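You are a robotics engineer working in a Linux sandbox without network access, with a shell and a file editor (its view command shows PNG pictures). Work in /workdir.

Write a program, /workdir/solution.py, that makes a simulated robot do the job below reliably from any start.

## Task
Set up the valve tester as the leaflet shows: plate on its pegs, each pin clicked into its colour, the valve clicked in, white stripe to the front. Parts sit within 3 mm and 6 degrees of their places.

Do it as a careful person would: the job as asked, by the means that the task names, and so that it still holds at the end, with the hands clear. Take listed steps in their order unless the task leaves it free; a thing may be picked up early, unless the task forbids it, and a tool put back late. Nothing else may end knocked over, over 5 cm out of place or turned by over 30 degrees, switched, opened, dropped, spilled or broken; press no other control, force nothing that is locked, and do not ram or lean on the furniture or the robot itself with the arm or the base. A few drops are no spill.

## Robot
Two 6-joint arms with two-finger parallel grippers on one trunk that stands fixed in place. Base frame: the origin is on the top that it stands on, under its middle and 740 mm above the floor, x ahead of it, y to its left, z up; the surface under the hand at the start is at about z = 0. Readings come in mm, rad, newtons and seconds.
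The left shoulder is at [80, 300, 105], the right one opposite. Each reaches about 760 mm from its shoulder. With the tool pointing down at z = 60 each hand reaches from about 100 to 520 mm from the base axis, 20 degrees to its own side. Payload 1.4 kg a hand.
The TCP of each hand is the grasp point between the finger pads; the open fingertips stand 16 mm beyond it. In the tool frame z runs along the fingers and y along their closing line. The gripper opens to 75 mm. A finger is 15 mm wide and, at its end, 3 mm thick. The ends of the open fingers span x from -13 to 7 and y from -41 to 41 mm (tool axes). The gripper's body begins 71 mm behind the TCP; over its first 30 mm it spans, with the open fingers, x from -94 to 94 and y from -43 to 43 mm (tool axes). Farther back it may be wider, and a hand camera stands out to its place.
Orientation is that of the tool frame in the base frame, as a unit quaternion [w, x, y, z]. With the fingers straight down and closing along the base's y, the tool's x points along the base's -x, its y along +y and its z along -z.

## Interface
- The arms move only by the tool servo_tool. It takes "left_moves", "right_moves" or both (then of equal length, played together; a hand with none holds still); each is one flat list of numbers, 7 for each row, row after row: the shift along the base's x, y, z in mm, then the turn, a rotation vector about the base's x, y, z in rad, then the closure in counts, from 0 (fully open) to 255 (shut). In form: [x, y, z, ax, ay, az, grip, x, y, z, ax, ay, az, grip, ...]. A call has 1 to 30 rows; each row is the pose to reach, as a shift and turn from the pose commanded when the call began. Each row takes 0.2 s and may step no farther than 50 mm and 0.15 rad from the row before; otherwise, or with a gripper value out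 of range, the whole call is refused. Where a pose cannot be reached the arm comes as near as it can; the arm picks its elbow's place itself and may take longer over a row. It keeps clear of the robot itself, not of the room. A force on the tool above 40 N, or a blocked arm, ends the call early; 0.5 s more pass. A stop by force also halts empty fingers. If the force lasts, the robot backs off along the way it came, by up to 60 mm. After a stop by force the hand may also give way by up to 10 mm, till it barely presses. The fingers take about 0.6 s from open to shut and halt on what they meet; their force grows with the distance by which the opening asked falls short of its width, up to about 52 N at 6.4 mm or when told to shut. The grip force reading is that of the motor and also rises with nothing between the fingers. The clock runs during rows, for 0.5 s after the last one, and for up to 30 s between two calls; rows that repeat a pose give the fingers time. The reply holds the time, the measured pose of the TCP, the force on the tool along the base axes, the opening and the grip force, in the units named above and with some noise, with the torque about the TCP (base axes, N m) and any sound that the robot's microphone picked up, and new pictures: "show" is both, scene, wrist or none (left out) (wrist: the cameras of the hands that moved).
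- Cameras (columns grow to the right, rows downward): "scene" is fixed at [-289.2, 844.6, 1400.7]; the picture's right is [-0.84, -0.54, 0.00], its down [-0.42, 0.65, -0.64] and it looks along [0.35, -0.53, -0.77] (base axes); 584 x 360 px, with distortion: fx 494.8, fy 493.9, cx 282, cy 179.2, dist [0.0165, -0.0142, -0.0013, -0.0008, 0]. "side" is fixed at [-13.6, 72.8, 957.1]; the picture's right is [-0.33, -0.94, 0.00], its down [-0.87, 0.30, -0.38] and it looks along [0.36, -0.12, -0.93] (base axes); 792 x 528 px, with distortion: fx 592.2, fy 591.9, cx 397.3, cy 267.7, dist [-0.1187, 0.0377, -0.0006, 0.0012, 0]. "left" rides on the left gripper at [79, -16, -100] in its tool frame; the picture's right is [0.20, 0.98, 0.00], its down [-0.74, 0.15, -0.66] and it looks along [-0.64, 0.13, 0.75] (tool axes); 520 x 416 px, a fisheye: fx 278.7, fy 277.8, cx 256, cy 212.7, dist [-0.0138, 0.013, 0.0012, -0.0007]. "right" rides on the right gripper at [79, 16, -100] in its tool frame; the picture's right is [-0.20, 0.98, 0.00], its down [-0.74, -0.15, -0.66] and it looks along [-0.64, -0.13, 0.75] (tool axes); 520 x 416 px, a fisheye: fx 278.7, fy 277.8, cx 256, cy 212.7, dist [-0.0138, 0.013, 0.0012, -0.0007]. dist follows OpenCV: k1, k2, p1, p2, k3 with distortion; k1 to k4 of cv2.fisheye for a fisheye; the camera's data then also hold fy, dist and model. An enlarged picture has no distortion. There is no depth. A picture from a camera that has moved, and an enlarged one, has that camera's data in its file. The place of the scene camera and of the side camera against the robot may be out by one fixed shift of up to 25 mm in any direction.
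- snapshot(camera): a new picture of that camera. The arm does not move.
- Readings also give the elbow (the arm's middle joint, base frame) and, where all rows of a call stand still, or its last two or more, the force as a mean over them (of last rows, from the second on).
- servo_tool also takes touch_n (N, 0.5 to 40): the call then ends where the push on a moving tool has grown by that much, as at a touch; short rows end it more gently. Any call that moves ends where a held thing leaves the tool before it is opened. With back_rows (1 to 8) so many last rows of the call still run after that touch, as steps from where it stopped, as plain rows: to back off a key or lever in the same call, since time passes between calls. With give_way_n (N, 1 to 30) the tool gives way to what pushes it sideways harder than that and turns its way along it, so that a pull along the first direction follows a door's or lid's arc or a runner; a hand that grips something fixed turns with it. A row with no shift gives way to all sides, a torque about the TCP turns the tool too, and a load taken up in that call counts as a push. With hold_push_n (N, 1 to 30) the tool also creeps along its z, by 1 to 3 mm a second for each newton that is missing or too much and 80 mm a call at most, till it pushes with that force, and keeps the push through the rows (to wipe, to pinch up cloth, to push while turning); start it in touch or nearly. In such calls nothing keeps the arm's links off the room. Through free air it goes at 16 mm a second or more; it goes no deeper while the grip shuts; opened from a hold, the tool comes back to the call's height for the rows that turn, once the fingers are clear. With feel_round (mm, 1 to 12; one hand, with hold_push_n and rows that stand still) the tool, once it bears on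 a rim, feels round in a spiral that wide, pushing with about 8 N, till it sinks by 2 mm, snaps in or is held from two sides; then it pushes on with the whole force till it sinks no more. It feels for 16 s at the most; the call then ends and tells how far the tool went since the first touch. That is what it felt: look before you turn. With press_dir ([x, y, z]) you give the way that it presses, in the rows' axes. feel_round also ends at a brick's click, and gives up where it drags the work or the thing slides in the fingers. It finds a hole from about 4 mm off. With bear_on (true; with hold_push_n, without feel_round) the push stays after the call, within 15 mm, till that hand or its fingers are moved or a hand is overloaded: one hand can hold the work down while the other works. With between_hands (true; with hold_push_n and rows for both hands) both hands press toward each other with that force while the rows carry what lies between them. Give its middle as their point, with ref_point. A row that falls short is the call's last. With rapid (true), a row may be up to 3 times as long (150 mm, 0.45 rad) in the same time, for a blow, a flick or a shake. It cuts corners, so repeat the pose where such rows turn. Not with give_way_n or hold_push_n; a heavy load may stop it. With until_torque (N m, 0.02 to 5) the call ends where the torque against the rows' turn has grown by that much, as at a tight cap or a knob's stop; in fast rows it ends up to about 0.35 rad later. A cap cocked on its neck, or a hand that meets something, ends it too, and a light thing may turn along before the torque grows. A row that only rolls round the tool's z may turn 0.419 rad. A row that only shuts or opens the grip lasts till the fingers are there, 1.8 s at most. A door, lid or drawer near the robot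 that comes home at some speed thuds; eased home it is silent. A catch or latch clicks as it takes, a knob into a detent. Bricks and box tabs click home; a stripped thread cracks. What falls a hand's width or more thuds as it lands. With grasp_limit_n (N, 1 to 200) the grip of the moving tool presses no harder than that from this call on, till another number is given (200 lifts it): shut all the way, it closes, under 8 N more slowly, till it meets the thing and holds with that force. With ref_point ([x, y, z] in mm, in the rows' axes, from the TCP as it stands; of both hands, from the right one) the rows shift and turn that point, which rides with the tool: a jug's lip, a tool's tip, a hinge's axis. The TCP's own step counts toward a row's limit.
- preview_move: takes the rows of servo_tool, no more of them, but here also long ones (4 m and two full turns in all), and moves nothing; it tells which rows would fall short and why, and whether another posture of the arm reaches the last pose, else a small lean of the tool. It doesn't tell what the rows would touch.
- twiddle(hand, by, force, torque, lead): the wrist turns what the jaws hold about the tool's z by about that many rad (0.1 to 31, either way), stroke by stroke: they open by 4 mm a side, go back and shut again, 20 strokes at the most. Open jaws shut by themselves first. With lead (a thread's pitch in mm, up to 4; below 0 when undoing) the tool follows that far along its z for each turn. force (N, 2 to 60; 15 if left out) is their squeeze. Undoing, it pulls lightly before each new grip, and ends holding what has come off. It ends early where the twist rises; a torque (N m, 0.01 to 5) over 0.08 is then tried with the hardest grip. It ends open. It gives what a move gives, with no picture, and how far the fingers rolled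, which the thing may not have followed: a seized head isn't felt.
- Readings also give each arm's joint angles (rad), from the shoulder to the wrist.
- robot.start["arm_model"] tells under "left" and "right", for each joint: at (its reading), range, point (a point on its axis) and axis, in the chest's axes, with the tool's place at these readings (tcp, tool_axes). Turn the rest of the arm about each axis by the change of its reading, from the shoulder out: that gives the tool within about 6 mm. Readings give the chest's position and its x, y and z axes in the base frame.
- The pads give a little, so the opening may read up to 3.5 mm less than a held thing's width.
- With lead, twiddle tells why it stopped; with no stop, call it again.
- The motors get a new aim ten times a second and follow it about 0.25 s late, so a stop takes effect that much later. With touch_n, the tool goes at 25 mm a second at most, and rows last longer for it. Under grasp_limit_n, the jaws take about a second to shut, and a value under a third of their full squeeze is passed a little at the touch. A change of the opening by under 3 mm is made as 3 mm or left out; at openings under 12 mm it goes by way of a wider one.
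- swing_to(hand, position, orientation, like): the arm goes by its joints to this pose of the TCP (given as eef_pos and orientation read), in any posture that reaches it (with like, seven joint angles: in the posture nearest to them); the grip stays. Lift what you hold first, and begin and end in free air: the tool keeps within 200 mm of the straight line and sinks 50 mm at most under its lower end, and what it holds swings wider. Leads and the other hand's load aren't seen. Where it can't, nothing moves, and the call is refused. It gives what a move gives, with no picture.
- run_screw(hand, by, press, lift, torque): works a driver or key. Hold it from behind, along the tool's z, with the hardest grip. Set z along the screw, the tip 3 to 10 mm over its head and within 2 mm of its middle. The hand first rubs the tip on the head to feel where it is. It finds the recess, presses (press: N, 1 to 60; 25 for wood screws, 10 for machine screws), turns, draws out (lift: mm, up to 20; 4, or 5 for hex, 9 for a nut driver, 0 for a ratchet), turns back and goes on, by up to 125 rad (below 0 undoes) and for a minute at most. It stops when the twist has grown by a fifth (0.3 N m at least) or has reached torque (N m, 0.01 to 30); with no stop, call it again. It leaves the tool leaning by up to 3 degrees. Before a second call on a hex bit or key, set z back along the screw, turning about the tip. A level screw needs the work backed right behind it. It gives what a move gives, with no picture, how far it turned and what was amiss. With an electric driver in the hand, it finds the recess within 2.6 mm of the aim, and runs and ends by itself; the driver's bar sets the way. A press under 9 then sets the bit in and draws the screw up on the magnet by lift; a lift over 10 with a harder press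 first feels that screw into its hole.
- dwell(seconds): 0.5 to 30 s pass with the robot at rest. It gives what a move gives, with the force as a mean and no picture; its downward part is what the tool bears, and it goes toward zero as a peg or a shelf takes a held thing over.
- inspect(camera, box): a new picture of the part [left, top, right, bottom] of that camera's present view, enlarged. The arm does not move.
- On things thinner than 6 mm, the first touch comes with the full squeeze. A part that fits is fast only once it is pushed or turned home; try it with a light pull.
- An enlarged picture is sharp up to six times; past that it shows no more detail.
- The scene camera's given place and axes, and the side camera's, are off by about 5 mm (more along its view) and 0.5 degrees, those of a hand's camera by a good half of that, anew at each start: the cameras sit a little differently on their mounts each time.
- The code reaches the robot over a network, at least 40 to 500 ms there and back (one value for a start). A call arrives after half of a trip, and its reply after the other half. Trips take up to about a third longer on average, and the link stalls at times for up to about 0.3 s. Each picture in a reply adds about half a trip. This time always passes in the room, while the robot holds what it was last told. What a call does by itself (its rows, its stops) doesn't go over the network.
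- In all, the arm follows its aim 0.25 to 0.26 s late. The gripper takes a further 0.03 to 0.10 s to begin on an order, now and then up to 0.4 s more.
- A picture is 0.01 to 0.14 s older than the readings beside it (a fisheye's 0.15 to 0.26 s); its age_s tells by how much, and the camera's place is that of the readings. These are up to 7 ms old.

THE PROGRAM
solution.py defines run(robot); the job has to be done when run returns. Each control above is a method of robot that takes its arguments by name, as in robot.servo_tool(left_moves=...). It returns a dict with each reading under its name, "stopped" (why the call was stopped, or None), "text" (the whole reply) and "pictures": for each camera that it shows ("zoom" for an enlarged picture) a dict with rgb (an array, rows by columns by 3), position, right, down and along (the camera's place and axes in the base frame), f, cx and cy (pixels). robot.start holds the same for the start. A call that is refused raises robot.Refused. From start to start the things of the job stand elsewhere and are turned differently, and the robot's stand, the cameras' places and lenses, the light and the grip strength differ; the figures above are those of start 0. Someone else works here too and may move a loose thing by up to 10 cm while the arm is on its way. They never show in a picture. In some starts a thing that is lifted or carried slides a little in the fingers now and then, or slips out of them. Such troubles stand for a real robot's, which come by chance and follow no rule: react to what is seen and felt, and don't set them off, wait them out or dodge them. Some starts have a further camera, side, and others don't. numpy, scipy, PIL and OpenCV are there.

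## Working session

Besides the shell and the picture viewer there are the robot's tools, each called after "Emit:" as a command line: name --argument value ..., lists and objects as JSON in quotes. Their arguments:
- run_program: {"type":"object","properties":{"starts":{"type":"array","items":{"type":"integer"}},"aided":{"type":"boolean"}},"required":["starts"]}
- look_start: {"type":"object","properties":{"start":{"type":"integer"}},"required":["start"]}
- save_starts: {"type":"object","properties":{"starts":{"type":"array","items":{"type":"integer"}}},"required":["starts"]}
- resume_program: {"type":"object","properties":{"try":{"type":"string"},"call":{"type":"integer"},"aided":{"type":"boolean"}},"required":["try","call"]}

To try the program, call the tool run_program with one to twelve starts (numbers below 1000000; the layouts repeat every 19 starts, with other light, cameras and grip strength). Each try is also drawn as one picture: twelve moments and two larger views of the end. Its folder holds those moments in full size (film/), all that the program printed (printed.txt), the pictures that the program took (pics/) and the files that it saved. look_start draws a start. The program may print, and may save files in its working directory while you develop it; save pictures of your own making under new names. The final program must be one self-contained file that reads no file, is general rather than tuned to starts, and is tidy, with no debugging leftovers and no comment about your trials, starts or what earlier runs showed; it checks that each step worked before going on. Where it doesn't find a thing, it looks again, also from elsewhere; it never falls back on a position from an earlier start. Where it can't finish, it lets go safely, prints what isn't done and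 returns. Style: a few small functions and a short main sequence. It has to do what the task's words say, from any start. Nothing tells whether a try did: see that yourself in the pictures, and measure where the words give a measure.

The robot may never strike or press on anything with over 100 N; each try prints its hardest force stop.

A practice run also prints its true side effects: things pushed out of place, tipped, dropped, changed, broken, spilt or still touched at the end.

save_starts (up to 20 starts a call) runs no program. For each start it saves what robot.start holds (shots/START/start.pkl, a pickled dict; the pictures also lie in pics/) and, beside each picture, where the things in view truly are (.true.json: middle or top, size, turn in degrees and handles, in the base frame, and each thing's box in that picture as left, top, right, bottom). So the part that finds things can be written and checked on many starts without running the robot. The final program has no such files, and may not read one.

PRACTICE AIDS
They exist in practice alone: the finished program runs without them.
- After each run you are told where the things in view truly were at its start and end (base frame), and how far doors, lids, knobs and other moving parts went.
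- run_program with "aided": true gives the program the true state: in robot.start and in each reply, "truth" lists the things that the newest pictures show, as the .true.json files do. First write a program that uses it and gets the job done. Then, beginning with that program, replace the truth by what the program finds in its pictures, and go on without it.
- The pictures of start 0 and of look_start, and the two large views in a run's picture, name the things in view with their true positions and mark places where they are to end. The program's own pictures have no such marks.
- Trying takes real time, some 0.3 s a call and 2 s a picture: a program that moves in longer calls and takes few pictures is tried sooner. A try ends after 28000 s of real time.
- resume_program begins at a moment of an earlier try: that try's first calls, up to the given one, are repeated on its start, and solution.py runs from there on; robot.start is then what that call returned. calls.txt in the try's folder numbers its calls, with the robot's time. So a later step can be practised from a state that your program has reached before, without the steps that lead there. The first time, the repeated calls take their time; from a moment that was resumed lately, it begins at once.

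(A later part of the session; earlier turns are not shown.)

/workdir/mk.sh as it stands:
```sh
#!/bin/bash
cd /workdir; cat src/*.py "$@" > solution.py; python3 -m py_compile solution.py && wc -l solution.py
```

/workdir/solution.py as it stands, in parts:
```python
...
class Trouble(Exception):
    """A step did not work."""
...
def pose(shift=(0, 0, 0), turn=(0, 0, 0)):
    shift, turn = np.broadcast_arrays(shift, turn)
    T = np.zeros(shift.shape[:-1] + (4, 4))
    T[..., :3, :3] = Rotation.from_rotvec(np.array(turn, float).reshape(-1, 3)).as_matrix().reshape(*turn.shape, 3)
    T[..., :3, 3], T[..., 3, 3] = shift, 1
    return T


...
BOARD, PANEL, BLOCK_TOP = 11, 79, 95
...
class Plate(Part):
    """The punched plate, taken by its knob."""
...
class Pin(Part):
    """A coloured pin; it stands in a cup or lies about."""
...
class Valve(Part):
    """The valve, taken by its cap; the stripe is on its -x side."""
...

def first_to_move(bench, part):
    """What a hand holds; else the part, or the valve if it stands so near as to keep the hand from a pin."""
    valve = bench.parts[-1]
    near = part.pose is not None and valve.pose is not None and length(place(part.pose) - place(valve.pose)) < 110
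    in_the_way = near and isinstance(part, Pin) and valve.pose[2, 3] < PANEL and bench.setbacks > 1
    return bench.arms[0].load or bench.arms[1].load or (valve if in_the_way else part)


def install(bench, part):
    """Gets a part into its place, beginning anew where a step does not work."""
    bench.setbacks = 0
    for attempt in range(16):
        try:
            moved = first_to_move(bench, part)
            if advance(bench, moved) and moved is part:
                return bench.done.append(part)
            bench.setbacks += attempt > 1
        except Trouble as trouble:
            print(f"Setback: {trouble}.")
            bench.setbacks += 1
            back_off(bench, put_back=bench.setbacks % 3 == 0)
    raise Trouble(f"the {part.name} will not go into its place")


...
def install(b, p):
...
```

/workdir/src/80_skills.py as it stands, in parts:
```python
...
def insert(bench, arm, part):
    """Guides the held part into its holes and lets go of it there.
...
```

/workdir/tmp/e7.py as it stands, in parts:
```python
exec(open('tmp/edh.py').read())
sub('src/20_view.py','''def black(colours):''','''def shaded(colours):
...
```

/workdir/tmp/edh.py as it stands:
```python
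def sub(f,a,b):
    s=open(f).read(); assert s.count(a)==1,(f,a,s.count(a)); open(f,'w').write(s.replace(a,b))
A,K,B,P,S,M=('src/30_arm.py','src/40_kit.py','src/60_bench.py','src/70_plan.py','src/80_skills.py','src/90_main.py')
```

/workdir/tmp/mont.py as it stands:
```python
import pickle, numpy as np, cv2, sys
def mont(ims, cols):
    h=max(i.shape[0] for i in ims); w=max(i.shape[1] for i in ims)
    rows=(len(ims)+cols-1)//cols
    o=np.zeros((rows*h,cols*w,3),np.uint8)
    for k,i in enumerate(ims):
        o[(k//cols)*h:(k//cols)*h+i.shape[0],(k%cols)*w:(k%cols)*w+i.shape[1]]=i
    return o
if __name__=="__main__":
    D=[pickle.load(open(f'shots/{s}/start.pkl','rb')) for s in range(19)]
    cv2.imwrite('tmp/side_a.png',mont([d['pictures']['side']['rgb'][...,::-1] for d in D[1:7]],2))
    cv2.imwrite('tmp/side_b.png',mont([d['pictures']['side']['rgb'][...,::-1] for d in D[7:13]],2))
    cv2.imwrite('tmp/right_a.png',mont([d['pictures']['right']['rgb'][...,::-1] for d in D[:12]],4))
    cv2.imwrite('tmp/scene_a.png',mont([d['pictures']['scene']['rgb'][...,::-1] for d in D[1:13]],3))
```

```bash
cd /workdir && ./mk.sh && awk 'length>120' solution.py; grep -n "open(\|pickle\|truth\|print(" solution.py; python3 -m pyflakes solution.py 2>&1 | head; cp solution.py tmp/final_043.py; diff tmp/final_039.py solution.py | grep -c '^[<>]'
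```

```text
1439 solution.py
1422:            print(f"Setback: {trouble}.")
1438:        print(f"Stopped: {trouble}. Not in place:", ", ".join(p.name for p in bench.parts if p not in bench.done))
python3.13: No module named pyflakes
46
```

Emit:
run_program --starts '[306,307,308,309,310,311,312,313,314,315,316,317]'

```text
start 306: the program ran to its end; ended at 1072 s after 662 calls; force stops 0; side effects: none; picture: runs/043_start306/film.png
truly, at the start (base frame, mm): punched test plate middle [357.0, 187.0, 21.0], turned -86.0 degrees; red pin middle [292.0, -305.0, 34.0], turned -90.0 degrees; blue pin middle [353.0, -341.0, 17.0], turned 115.0 degrees; black pin middle [277.0, -334.0, 17.0], turned -56.0 degrees; green pin middle [282.0, -277.0, 17.0], turned 27.0 degrees; yellow pin middle [342.0, -280.0, 34.0], turned -90.0 degrees; red based valve middle [422.0, -299.0, 67.0], turned -65.0 degrees; card valve tester middle [362.0, -75.0, 58.0], turned -90.0 degrees; blue job board middle [357.0, -75.0, 16.0], turned -90.0 degrees; valve tester leaflet middle [622.0, -90.0, 133.0], turned -91.0 degrees
truly, at the end (base frame, mm): punched test plate middle [325.0, -75.0, 105.0], turned -90.0 degrees; red pin middle [350.0, -10.0, 101.0], turned -91.0 degrees; blue pin middle [298.0, -36.0, 101.0], turned -148.0 degrees; black pin middle [298.0, -88.0, 101.0], turned 146.0 degrees; green pin middle [350.0, -114.0, 101.0], turned -171.0 degrees; yellow pin middle [298.0, -140.0, 101.0], turned -89.0 degrees; red based valve middle [412.0, -153.0, 135.0], turned -90.0 degrees; card valve tester middle [362.0, -75.0, 58.0], turned -90.0 degrees; blue job board middle [357.0, -75.0, 16.0], turned -90.0 degrees; valve tester leaflet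 middle [622.0, -90.0, 133.0], turned -91.0 degrees

start 307: the program ran to its end; ended at 1231 s after 680 calls; force stops 1, the hardest at 40 N; side effects: none; picture: runs/043_start307/film.png
truly, at the start (base frame, mm): punched test plate middle [357.0, 287.0, 21.0], turned -86.0 degrees; red pin middle [292.0, -205.0, 34.0], turned -90.0 degrees; blue pin middle [342.0, -230.0, 34.0], turned -90.0 degrees; black pin middle [295.0, -275.0, 17.0], turned 40.0 degrees; green pin middle [292.0, -155.0, 34.0], turned -90.0 degrees; yellow pin middle [342.0, -180.0, 34.0], turned -90.0 degrees; red based valve middle [422.0, -200.0, 67.0], turned -65.0 degrees; card valve tester middle [362.0, 25.0, 58.0], turned -90.0 degrees; blue job board middle [357.0, 25.0, 16.0], turned -90.0 degrees; valve tester leaflet middle [618.0, -2.0, 133.0], turned -91.0 degrees
truly, at the end (base frame, mm): punched test plate middle [324.0, 26.0, 105.0], turned -90.0 degrees; red pin middle [350.0, 90.0, 101.0], turned -76.0 degrees; blue pin middle [298.0, 64.0, 101.0], turned -61.0 degrees; black pin middle [298.0, 12.0, 101.0], turned -42.0 degrees; green pin middle [350.0, -14.0, 101.0], turned -91.0 degrees; yellow pin middle [298.0, -40.0, 101.0], turned -91.0 degrees; red based valve middle [412.0, -53.0, 135.0], turned -90.0 degrees; card valve tester middle [362.0, 25.0, 58.0], turned -90.0 degrees; blue job board middle [357.0, 25.0, 16.0], turned -90.0 degrees
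Setback: the right arm stopped: stopped in row 1 (right hand): the force on the tool passed its limit at 40 N (the readings are from after the stop); the commanded pose is now the measured one.
Setback: the black pin cannot reach its place in this grip.
Setback: the black pin cannot reach its place in this grip.
Setback: the black pin is not between the fingers.

start 308: the program ran to its end; ended at 832 s after 523 calls; force stops 0; side effects: none; picture: runs/043_start308/film.png
truly, at the start (base frame, mm): punched test plate middle [349.0, 298.0, 21.0], turned 18.0 degrees; red pin middle [292.0, -205.0, 34.0], turned -90.0 degrees; blue pin middle [342.0, -230.0, 34.0], turned -90.0 degrees; black pin middle [292.0, -255.0, 34.0], turned -90.0 degrees; green pin middle [274.0, -175.0, 17.0], turned 38.0 degrees; yellow pin middle [342.0, -180.0, 34.0], turned -90.0 degrees; red based valve middle [422.0, -200.0, 67.0], turned -65.0 degrees; card valve tester middle [362.0, 25.0, 58.0], turned -90.0 degrees; blue job board middle [357.0, 25.0, 16.0], turned -90.0 degrees; valve tester leaflet middle [612.0, 24.0, 133.0], turned -90.0 degrees
truly, at the end (base frame, mm): punched test plate middle [325.0, 25.0, 105.0], turned -90.0 degrees; red pin middle [350.0, 90.0, 101.0], turned -72.0 degrees; blue pin middle [298.0, 64.0, 101.0], turned -58.0 degrees; black pin middle [298.0, 12.0, 101.0], turned -88.0 degrees; green pin middle [350.0, -14.0, 101.0], turned -82.0 degrees; yellow pin middle [298.0, -40.0, 101.0], turned -88.0 degrees; red based valve middle [412.0, -53.0, 135.0], turned -90.0 degrees; card valve tester middle [362.0, 25.0, 58.0], turned -90.0 degrees; blue job board middle [357.0, 25.0, 16.0], turned -90.0 degrees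; valve tester leaflet middle [612.0, 24.0, 133.0], turned -90.0 degrees

start 309: the program ran to its end; ended at 629 s after 468 calls; force stops 0; side effects: none; picture: runs/043_start309/film.png
truly, at the start (base frame, mm): punched test plate middle [305.0, 271.0, 21.0], turned -162.0 degrees; red pin middle [242.0, -205.0, 34.0], turned -90.0 degrees; blue pin middle [292.0, -230.0, 34.0], turned -90.0 degrees; black pin middle [242.0, -255.0, 34.0], turned -90.0 degrees; green pin middle [242.0, -155.0, 34.0], turned -90.0 degrees; yellow pin middle [292.0, -180.0, 34.0], turned -90.0 degrees; red based valve middle [372.0, -200.0, 67.0], turned -65.0 degrees; card valve tester middle [312.0, 25.0, 58.0], turned -90.0 degrees; blue job board middle [307.0, 25.0, 16.0], turned -90.0 degrees; valve tester leaflet middle [564.0, 32.0, 133.0], turned -88.0 degrees
truly, at the end (base frame, mm): punched test plate middle [274.0, 25.0, 105.0], turned -90.0 degrees; red pin middle [300.0, 90.0, 101.0], turned -30.0 degrees; blue pin middle [248.0, 64.0, 101.0], turned -61.0 degrees; black pin middle [248.0, 12.0, 101.0], turned -89.0 degrees; green pin middle [300.0, -14.0, 101.0], turned -75.0 degrees; yellow pin middle [248.0, -40.0, 101.0], turned -75.0 degrees; red based valve middle [362.0, -53.0, 135.0], turned -91.0 degrees; card valve tester middle [312.0, 25.0, 58.0], turned -90.0 degrees; blue job board middle [307.0, 25.0, 16.0], turned -90.0 degrees; valve tester leaflet middle [564.0, 32.0, 133.0], turned -88.0 degrees

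start 310: the program ran to its end; ended at 902 s after 514 calls; force stops 0; side effects: none; picture: runs/043_start310/film.png
truly, at the start (base frame, mm): punched test plate middle [357.0, 287.0, 21.0], turned -86.0 degrees; red pin middle [292.0, -205.0, 34.0], turned -90.0 degrees; blue pin middle [339.0, -251.0, 17.0], turned 6.0 degrees; black pin middle [292.0, -255.0, 34.0], turned -90.0 degrees; green pin middle [292.0, -155.0, 34.0], turned -90.0 degrees; yellow pin middle [342.0, -180.0, 34.0], turned -90.0 degrees; red based valve middle [422.0, -200.0, 67.0], turned -65.0 degrees; card valve tester middle [362.0, 25.0, 58.0], turned -90.0 degrees; blue job board middle [357.0, 25.0, 16.0], turned -90.0 degrees; valve tester leaflet middle [623.0, 28.0, 133.0], turned -91.0 degrees
truly, at the end (base frame, mm): punched test plate middle [324.0, 25.0, 105.0], turned -90.0 degrees; red pin middle [350.0, 90.0, 101.0], turned -74.0 degrees; blue pin middle [298.0, 64.0, 101.0], turned -168.0 degrees; black pin middle [298.0, 12.0, 101.0], turned -74.0 degrees; green pin middle [350.0, -14.0, 101.0], turned -74.0 degrees; yellow pin middle [298.0, -40.0, 101.0], turned -74.0 degrees; red based valve middle [412.0, -53.0, 135.0], turned -90.0 degrees; card valve tester middle [362.0, 25.0, 58.0], turned -90.0 degrees; blue job board middle [357.0, 25.0, 16.0], turned -90.0 degrees; valve tester leaflet middle [623.0, 28.0, 133.0], turned -91.0 degrees

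start 311: the program ran to its end; ended at 930 s after 584 calls; force stops 0; side effects: none; picture: runs/043_start311/film.png
truly, at the start (base frame, mm): punched test plate middle [307.0, 287.0, 21.0], turned -86.0 degrees; red pin middle [242.0, -205.0, 34.0], turned -90.0 degrees; blue pin middle [292.0, -230.0, 34.0], turned -90.0 degrees; black pin middle [242.0, -255.0, 34.0], turned -90.0 degrees; green pin middle [242.0, -155.0, 34.0], turned -90.0 degrees; yellow pin middle [278.0, -187.0, 17.0], turned -35.0 degrees; red based valve middle [372.0, -200.0, 67.0], turned -65.0 degrees; card valve tester middle [312.0, 25.0, 58.0], turned -90.0 degrees; valve tester leaflet middle [575.0, 49.0, 133.0], turned -89.0 degrees; blue job board middle [307.0, 25.0, 16.0], turned -90.0 degrees
truly, at the end (base frame, mm): punched test plate middle [274.0, 25.0, 105.0], turned -90.0 degrees; red pin middle [300.0, 90.0, 101.0], turned -42.0 degrees; blue pin middle [248.0, 64.0, 101.0], turned -43.0 degrees; black pin middle [248.0, 12.0, 101.0], turned -60.0 degrees; green pin middle [300.0, -14.0, 101.0], turned -73.0 degrees; yellow pin middle [248.0, -40.0, 101.0], turned -140.0 degrees; red based valve middle [362.0, -53.0, 135.0], turned -91.0 degrees; card valve tester middle [312.0, 25.0, 58.0], turned -90.0 degrees; blue job board middle [307.0, 25.0, 16.0], turned -90.0 degrees; valve tester leaflet middle [575.0, 49.0, 133.0], turned -89.0 degrees

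start 312: the program ran to its end; ended at 647 s after 450 calls; force stops 0; side effects: none; picture: runs/043_start312/film.png
truly, at the start (base frame, mm): punched test plate middle [357.0, 237.0, 21.0], turned -86.0 degrees; red pin middle [292.0, -255.0, 34.0], turned -90.0 degrees; blue pin middle [342.0, -280.0, 34.0], turned -90.0 degrees; black pin middle [292.0, -305.0, 34.0], turned -90.0 degrees; green pin middle [292.0, -205.0, 34.0], turned -90.0 degrees; yellow pin middle [342.0, -230.0, 34.0], turned -90.0 degrees; red based valve middle [422.0, -250.0, 67.0], turned -65.0 degrees; card valve tester middle [362.0, -25.0, 58.0], turned -90.0 degrees; blue job board middle [357.0, -25.0, 16.0], turned -90.0 degrees; valve tester leaflet middle [610.0, -25.0, 133.0], turned -90.0 degrees
truly, at the end (base frame, mm): punched test plate middle [324.0, -25.0, 105.0], turned -90.0 degrees; red pin middle [350.0, 40.0, 101.0], turned -91.0 degrees; blue pin middle [298.0, 14.0, 101.0], turned -76.0 degrees; black pin middle [298.0, -38.0, 101.0], turned -91.0 degrees; green pin middle [350.0, -64.0, 101.0], turned -91.0 degrees; yellow pin middle [298.0, -90.0, 101.0], turned -91.0 degrees; red based valve middle [412.0, -103.0, 135.0], turned -90.0 degrees; card valve tester middle [362.0, -25.0, 58.0], turned -90.0 degrees; blue job board middle [357.0, -25.0, 16.0], turned -90.0 degrees; valve tester leaflet middle [610.0, -25.0, 133.0], turned -90.0 degrees

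start 313: the program ran to its end; ended at 892 s after 551 calls; force stops 0; side effects: none; picture: runs/043_start313/film.png
truly, at the start (base frame, mm): punched test plate middle [307.0, 187.0, 21.0], turned -86.0 degrees; red pin middle [242.0, -305.0, 34.0], turned -90.0 degrees; blue pin middle [292.0, -330.0, 34.0], turned -90.0 degrees; black pin middle [242.0, -355.0, 34.0], turned -90.0 degrees; green pin middle [257.0, -241.0, 17.0], turned 69.0 degrees; yellow pin middle [292.0, -280.0, 34.0], turned -90.0 degrees; red based valve middle [372.0, -300.0, 67.0], turned -65.0 degrees; card valve tester middle [312.0, -75.0, 58.0], turned -90.0 degrees; blue job board middle [307.0, -75.0, 16.0], turned -90.0 degrees; valve tester leaflet middle [560.0, -75.0, 133.0], turned -90.0 degrees
truly, at the end (base frame, mm): punched test plate middle [274.0, -75.0, 105.0], turned -90.0 degrees; red pin middle [300.0, -10.0, 101.0], turned -89.0 degrees; blue pin middle [248.0, -36.0, 101.0], turned -90.0 degrees; black pin middle [248.0, -88.0, 101.0], turned -89.0 degrees; green pin middle [300.0, -114.0, 101.0], turned 165.0 degrees; yellow pin middle [248.0, -140.0, 101.0], turned -89.0 degrees; red based valve middle [362.0, -153.0, 135.0], turned -90.0 degrees; card valve tester middle [312.0, -75.0, 58.0], turned -90.0 degrees; blue job board middle [307.0, -75.0, 16.0], turned -90.0 degrees; valve tester leaflet middle [560.0, -75.0, 133.0], turned -90.0 degrees

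start 314: the program ran to its end; ended at 1036 s after 653 calls; force stops 0; side effects: none; picture: runs/043_start314/film.png
truly, at the start (base frame, mm): punched test plate middle [307.0, 237.0, 21.0], turned -86.0 degrees; red pin middle [257.0, -243.0, 17.0], turned 128.0 degrees; blue pin middle [276.0, -284.0, 17.0], turned -32.0 degrees; black pin middle [242.0, -305.0, 34.0], turned -90.0 degrees; green pin middle [242.0, -205.0, 34.0], turned -90.0 degrees; yellow pin middle [292.0, -230.0, 34.0], turned -90.0 degrees; red based valve middle [372.0, -250.0, 67.0], turned -65.0 degrees; card valve tester middle [312.0, -25.0, 58.0], turned -90.0 degrees; blue job board middle [307.0, -25.0, 16.0], turned -90.0 degrees; valve tester leaflet middle [563.0, -28.0, 133.0], turned -91.0 degrees
truly, at the end (base frame, mm): punched test plate middle [274.0, -24.0, 105.0], turned -90.0 degrees; red pin middle [300.0, 40.0, 101.0], turned -170.0 degrees; blue pin middle [248.0, 14.0, 101.0], turned -123.0 degrees; black pin middle [248.0, -38.0, 101.0], turned -89.0 degrees; green pin middle [300.0, -64.0, 101.0], turned -89.0 degrees; yellow pin middle [248.0, -90.0, 101.0], turned -74.0 degrees; red based valve middle [362.0, -103.0, 135.0], turned -90.0 degrees; card valve tester middle [312.0, -25.0, 58.0], turned -90.0 degrees; blue job board middle [307.0, -25.0, 16.0], turned -90.0 degrees; valve tester leaflet middle [563.0, -28.0, 133.0], turned -91.0 degrees

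start 315: the program ran to its end; ended at 1032 s after 604 calls; force stops 0; side effects: none; picture: runs/043_start315/film.png
truly, at the start (base frame, mm): punched test plate middle [357.0, 187.0, 21.0], turned -86.0 degrees; red pin middle [292.0, -305.0, 34.0], turned -90.0 degrees; blue pin middle [342.0, -330.0, 34.0], turned -90.0 degrees; black pin middle [299.0, -336.0, 17.0], turned 33.0 degrees; green pin middle [302.0, -266.0, 17.0], turned -9.0 degrees; yellow pin middle [342.0, -280.0, 34.0], turned -90.0 degrees; red based valve middle [422.0, -302.0, 67.0], turned -64.0 degrees; card valve tester middle [362.0, -75.0, 58.0], turned -90.0 degrees; blue job board middle [357.0, -75.0, 16.0], turned -90.0 degrees; valve tester leaflet middle [614.0, -49.0, 133.0], turned -90.0 degrees
truly, at the end (base frame, mm): punched test plate middle [325.0, -75.0, 105.0], turned -90.0 degrees; red pin middle [350.0, -10.0, 101.0], turned -90.0 degrees; blue pin middle [298.0, -36.0, 101.0], turned -89.0 degrees; black pin middle [298.0, -88.0, 101.0], turned 169.0 degrees; green pin middle [350.0, -114.0, 101.0], turned 171.0 degrees; yellow pin middle [298.0, -140.0, 101.0], turned -90.0 degrees; red based valve middle [412.0, -153.0, 135.0], turned -90.0 degrees; card valve tester middle [362.0, -75.0, 58.0], turned -90.0 degrees; blue job board middle [357.0, -75.0, 16.0], turned -90.0 degrees; valve tester leaflet middle [614.0, -49.0, 133.0], turned -90.0 degrees

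start 316: the program ran to its end; ended at 1116 s after 750 calls; force stops 0; side effects: none; picture: runs/043_start316/film.png
truly, at the start (base frame, mm): punched test plate middle [307.0, 287.0, 21.0], turned -86.0 degrees; red pin middle [242.0, -205.0, 34.0], turned -90.0 degrees; blue pin middle [276.0, -245.0, 17.0], turned 36.0 degrees; black pin middle [227.0, -264.0, 17.0], turned -102.0 degrees; green pin middle [242.0, -155.0, 34.0], turned -90.0 degrees; yellow pin middle [292.0, -180.0, 34.0], turned -90.0 degrees; red based valve middle [372.0, -200.0, 67.0], turned -65.0 degrees; card valve tester middle [312.0, 25.0, 58.0], turned -90.0 degrees; valve tester leaflet middle [564.0, 50.0, 133.0], turned -91.0 degrees; blue job board middle [307.0, 25.0, 16.0], turned -90.0 degrees
truly, at the end (base frame, mm): punched test plate middle [274.0, 26.0, 105.0], turned -90.0 degrees; red pin middle [300.0, 90.0, 101.0], turned -46.0 degrees; blue pin middle [248.0, 64.0, 101.0], turned -110.0 degrees; black pin middle [248.0, 12.0, 101.0], turned -166.0 degrees; green pin middle [300.0, -14.0, 101.0], turned -76.0 degrees; yellow pin middle [248.0, -40.0, 101.0], turned -76.0 degrees; red based valve middle [362.0, -53.0, 135.0], turned -90.0 degrees; card valve tester middle [312.0, 25.0, 58.0], turned -90.0 degrees; blue job board middle [307.0, 25.0, 16.0], turned -90.0 degrees; valve tester leaflet middle [564.0, 50.0, 133.0], turned -91.0 degrees
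Setback: the right arm stopped: stopped in row 8 (right hand): the held thing left the tool; the commanded pose is now the measured one.

start 317: the program ran to its end; ended at 843 s after 526 calls; force stops 0; side effects: none; picture: runs/043_start317/film.png
truly, at the start (base frame, mm): punched test plate middle [357.0, 287.0, 21.0], turned -86.0 degrees; red pin middle [292.0, -205.0, 34.0], turned -90.0 degrees; blue pin middle [342.0, -230.0, 34.0], turned -90.0 degrees; black pin middle [282.0, -265.0, 17.0], turned -97.0 degrees; green pin middle [292.0, -155.0, 34.0], turned -90.0 degrees; yellow pin middle [342.0, -180.0, 34.0], turned -90.0 degrees; red based valve middle [422.0, -200.0, 67.0], turned -65.0 degrees; card valve tester middle [362.0, 25.0, 58.0], turned -90.0 degrees; blue job board middle [357.0, 25.0, 16.0], turned -90.0 degrees; valve tester leaflet middle [625.0, 53.0, 133.0], turned -91.0 degrees
truly, at the end (base frame, mm): punched test plate middle [324.0, 25.0, 105.0], turned -90.0 degrees; red pin middle [350.0, 90.0, 101.0], turned -73.0 degrees; blue pin middle [298.0, 64.0, 101.0], turned -58.0 degrees; black pin middle [298.0, 12.0, 101.0], turned -165.0 degrees; green pin middle [350.0, -14.0, 101.0], turned -74.0 degrees; yellow pin middle [298.0, -40.0, 101.0], turned -89.0 degrees; red based valve middle [412.0, -53.0, 135.0], turned -91.0 degrees; card valve tester middle [362.0, 25.0, 58.0], turned -90.0 degrees; blue job board middle [357.0, 25.0, 16.0], turned -90.0 degrees; valve tester leaflet middle [625.0, 53.0, 133.0], turned -91.0 degrees
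```

```bash
cd /workdir; for s in 307 316; do ls runs/043_start$s/pics | grep zoom.png | sed 's/_zoom.png//' | sort -n | tr '\n' ' '; echo; done; cat > tmp/b4.py <<'E'
import sys,cv2,glob,numpy as np
sys.path.insert(0,'tmp')
from mont import mont
d,a,b,sz,cols=sys.argv[1],*map(int,sys.argv[2:6]); ims=[]
for f in sorted(glob.glob(d+'/pics/*_zoom.png'),key=lambda f:int(f.split('/')[-1].split('_')[0])):
    n=int(f.split('/')[-1].split('_')[0])
    if a<=n<=b:
        im=cv2.resize(cv2.imread(f),(sz,sz),interpolation=cv2.INTER_AREA); cv2.putText(im,str(n),(4,16),0,.5,(0,255,255),2); ims.append(im)
cv2.imwrite('tmp/m.png',mont(ims,cols)); print(len(ims))
E
python3 tmp/b4.py runs/043_start307 380 660 170 9
```

```text
003 007 010 012 015 017 020 022 025 029 031 034 037 039 042 046 049 053 056 060 062 068 072 080 087 091 094 101 106 111 113 122 126 135 138 141 142 145 146 168 169 173 176 198 201 209 212 215 216 220 221 224 225 246 247 252 254 259 264 271 274 278 279 281 282 299 300 304 306 318 321 328 331 335 336 338 339 357 358 362 364 377 380 418 420 444 447 459 461 463 465 468 470 475 479 501 503 504 510 514 521 523 526 527 530 531 536 537 539 540 543 544 549 550 554 555 559 561 567 569 580 583 586 587 590 591 605 606 610 611 615 617 625 628 636 640 644 645 649 650 665 666 670 672 673 675 677 680 687 691 701 703 706 707 712 713 715 716 731 732 
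003 007 010 012 015 017 020 022 025 029 031 034 036 039 041 045 048 052 055 059 061 072 075 086 092 094 098 106 110 114 117 123 126 135 139 144 145 147 148 161 162 167 168 171 174 188 191 200 203 206 207 210 211 216 217 220 221 225 226 241 242 246 248 272 275 283 287 290 291 293 294 299 300 303 304 323 324 329 331 343 346 354 357 360 361 363 364 367 368 385 386 390 393 417 420 428 431 434 435 437 438 457 458 462 464 511 514 525 527 580 583 606 608 616 619 628 632 636 637 639 640 651 652 656 657 669 670 674 675 679 681 704 708 719 722 725 726 729 730 746 747 750 752 753 755 760 762 771 773 776 777 780 781 798 799 
58
```

View /workdir/tmp/m.png

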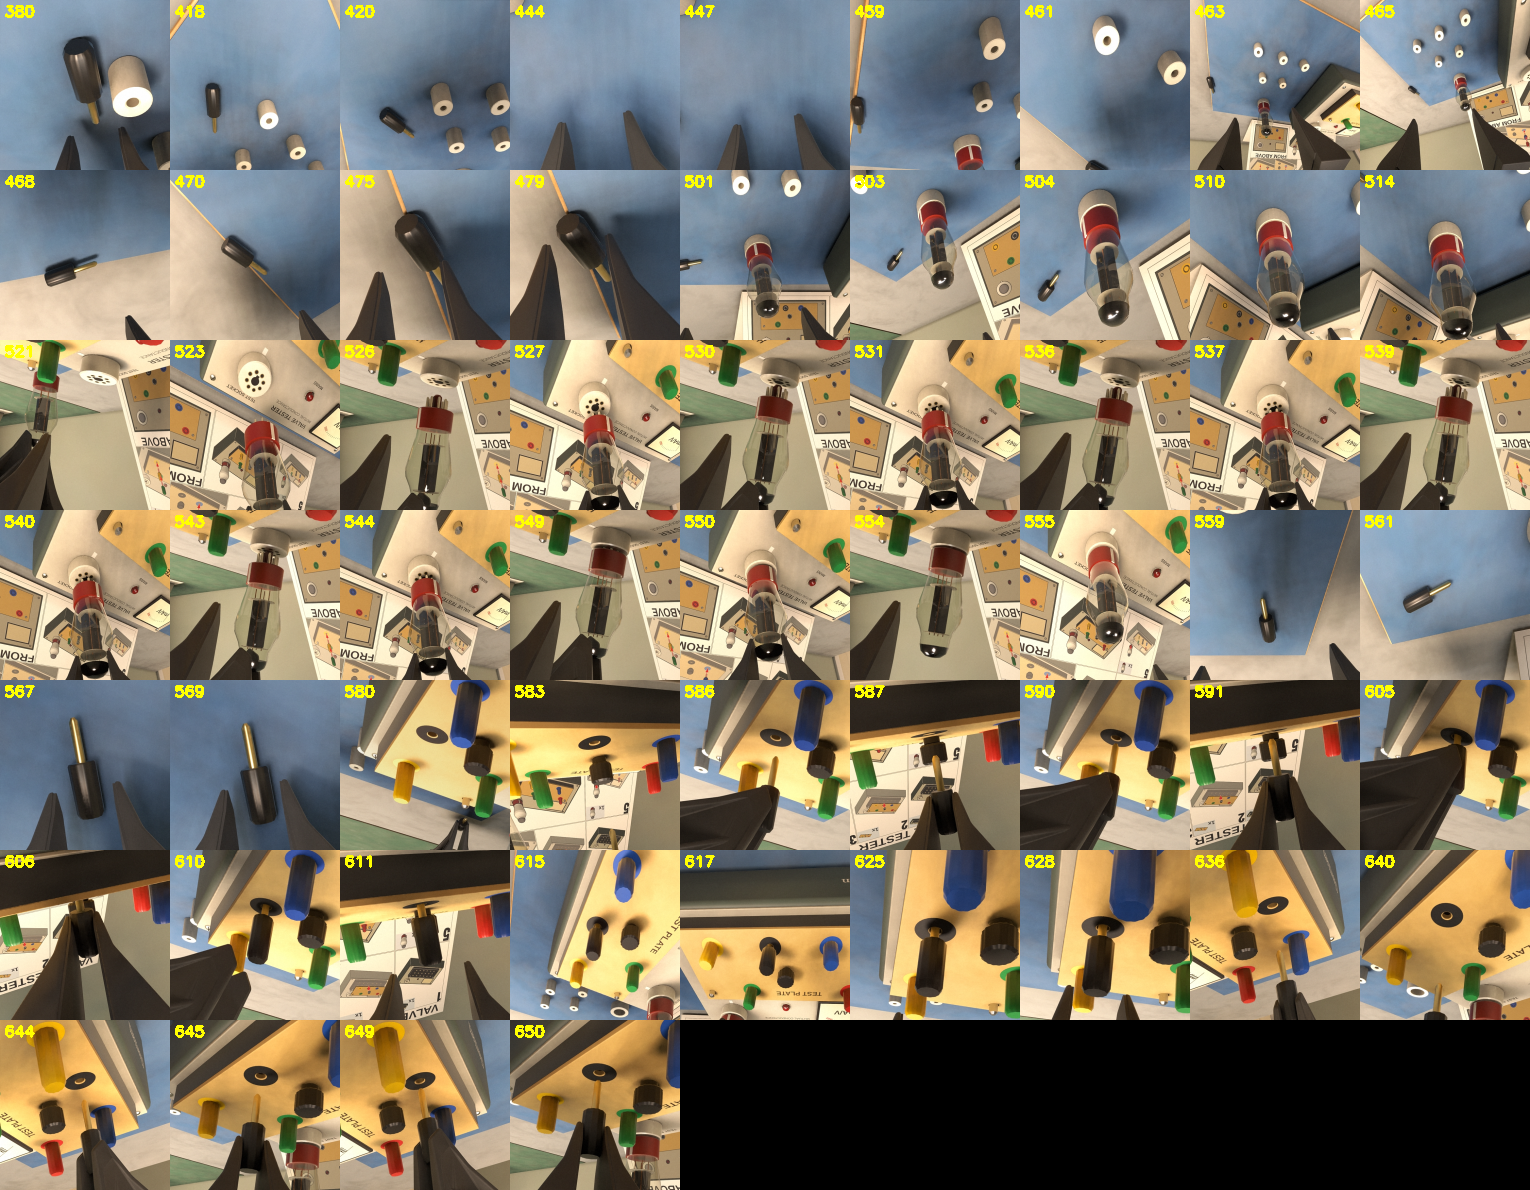

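```bash
cd /workdir && python3 - <<'E'
import sys,cv2
sys.path.insert(0,'tmp')
from mont import mont
ims=[]
for n in (549,554,555,670,672,731,732,677):
    im=cv2.resize(cv2.imread(f'runs/043_start307/pics/{n:03}_zoom.png'),(380,380)); cv2.putText(im,str(n),(4,18),0,.6,(0,255,255),2); ims.append(im)
cv2.imwrite('tmp/m1.png',mont(ims,4))
E
python3 tmp/b4.py runs/043_start316 160 215 200 7
```

```text
14
```

View /workdir/tmp/m1.png

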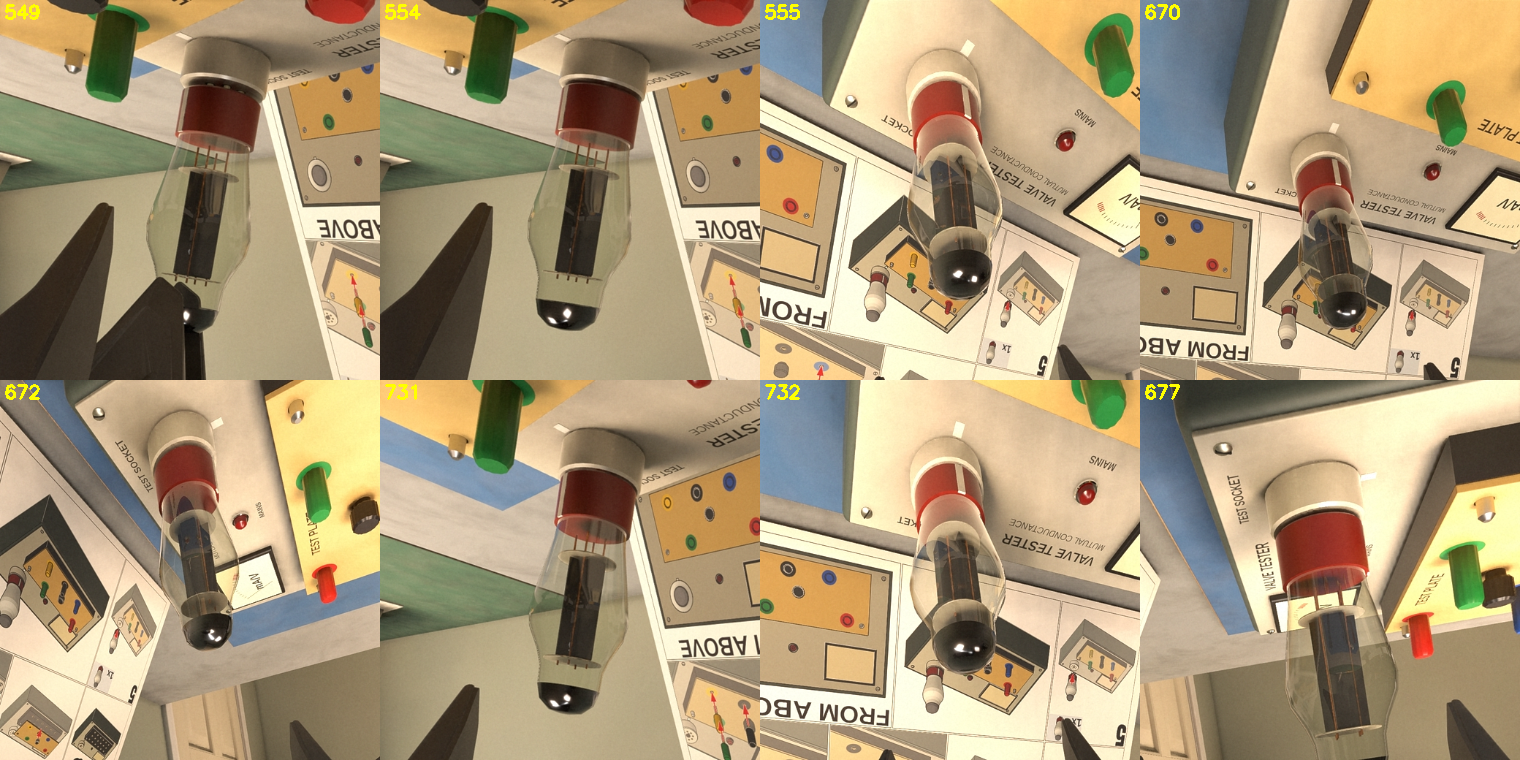

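```bash
cd /workdir && cp -r src tmp/src_043 && python3 - <<'E'
exec(open('tmp/edh.py').read())
sub(M,'''def first_to_move(bench, part):
    """What a hand holds; else the part, or the valve if it stands so near as to keep the hand from a pin."""
''','''def first_to_move(bench, part, stuck):
    """What a hand holds; else the part, or the valve if it stands so near as to keep the hand from a pin."""
''')
sub(M,"in_the_way = near and isinstance(part, Pin) and valve.pose[2, 3] < PANEL and bench.setbacks > 1","in_the_way = stuck and near and isinstance(part, Pin) and valve.pose[2, 3] < PANEL")
sub(M,'''    bench.setbacks = 0
    for attempt in range(16):
        try:
            moved = first_to_move(bench, part)
            if advance(bench, moved) and moved is part:
                return bench.done.append(part)
            bench.setbacks += attempt > 1
''','''    bench.setbacks, last_headway = 0, -1
    for attempt in range(16):
        try:
            moved = first_to_move(bench, part, stuck=attempt > last_headway + 2)
            if advance(bench, moved) and moved is part:
                return bench.done.append(part)
            bench.setbacks, last_headway = bench.setbacks + (attempt > 1), attempt
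''')
E
./mk.sh && awk 'length>120' solution.py; diff tmp/final_043.py solution.py; cp solution.py tmp/final_044.py
python3 - <<'E'
exec(open('/workdir/solution.py').read())
class B: pass
b=B(); b.parts=[Plate(),Pin('red'),Valve()]; b.parts[1].pose=pose((0,0,17)); b.parts[2].pose=pose((50,0,27)); b.done=[]
a=B(); a.load=None; b.arms=(a,a)
script=iter('TTFTFTTFH'); 
def advance(bench,p):
    c=next(script); print(c,p.name,bench.setbacks)
    if c=='T': raise Trouble('x')
    return c=='H'
def back_off(*a,**k): pass
print=(lambda p: lambda *a: None if str(a[0]).startswith('Setback') else p(*a))(print)
install(b,b.parts[1]); print([p.name for p in b.done])
E
```

```text
1439 solution.py
1404c1404
< def first_to_move(bench, part):
---
> def first_to_move(bench, part, stuck):
1408c1408
<     in_the_way = near and isinstance(part, Pin) and valve.pose[2, 3] < PANEL and bench.setbacks > 1
---
>     in_the_way = stuck and near and isinstance(part, Pin) and valve.pose[2, 3] < PANEL
1414c1414
<     bench.setbacks = 0
---
>     bench.setbacks, last_headway = 0, -1
1417c1417
<             moved = first_to_move(bench, part)
---
>             moved = first_to_move(bench, part, stuck=attempt > last_headway + 2)
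1420c1420
<             bench.setbacks += attempt > 1
---
>             bench.setbacks, last_headway = bench.setbacks + (attempt > 1), attempt
T red pin 0
T red pin 1
F valve 2
T red pin 3
F red pin 4
T red pin 5
T red pin 6
F valve 7
H red pin 8
['red pin']
```

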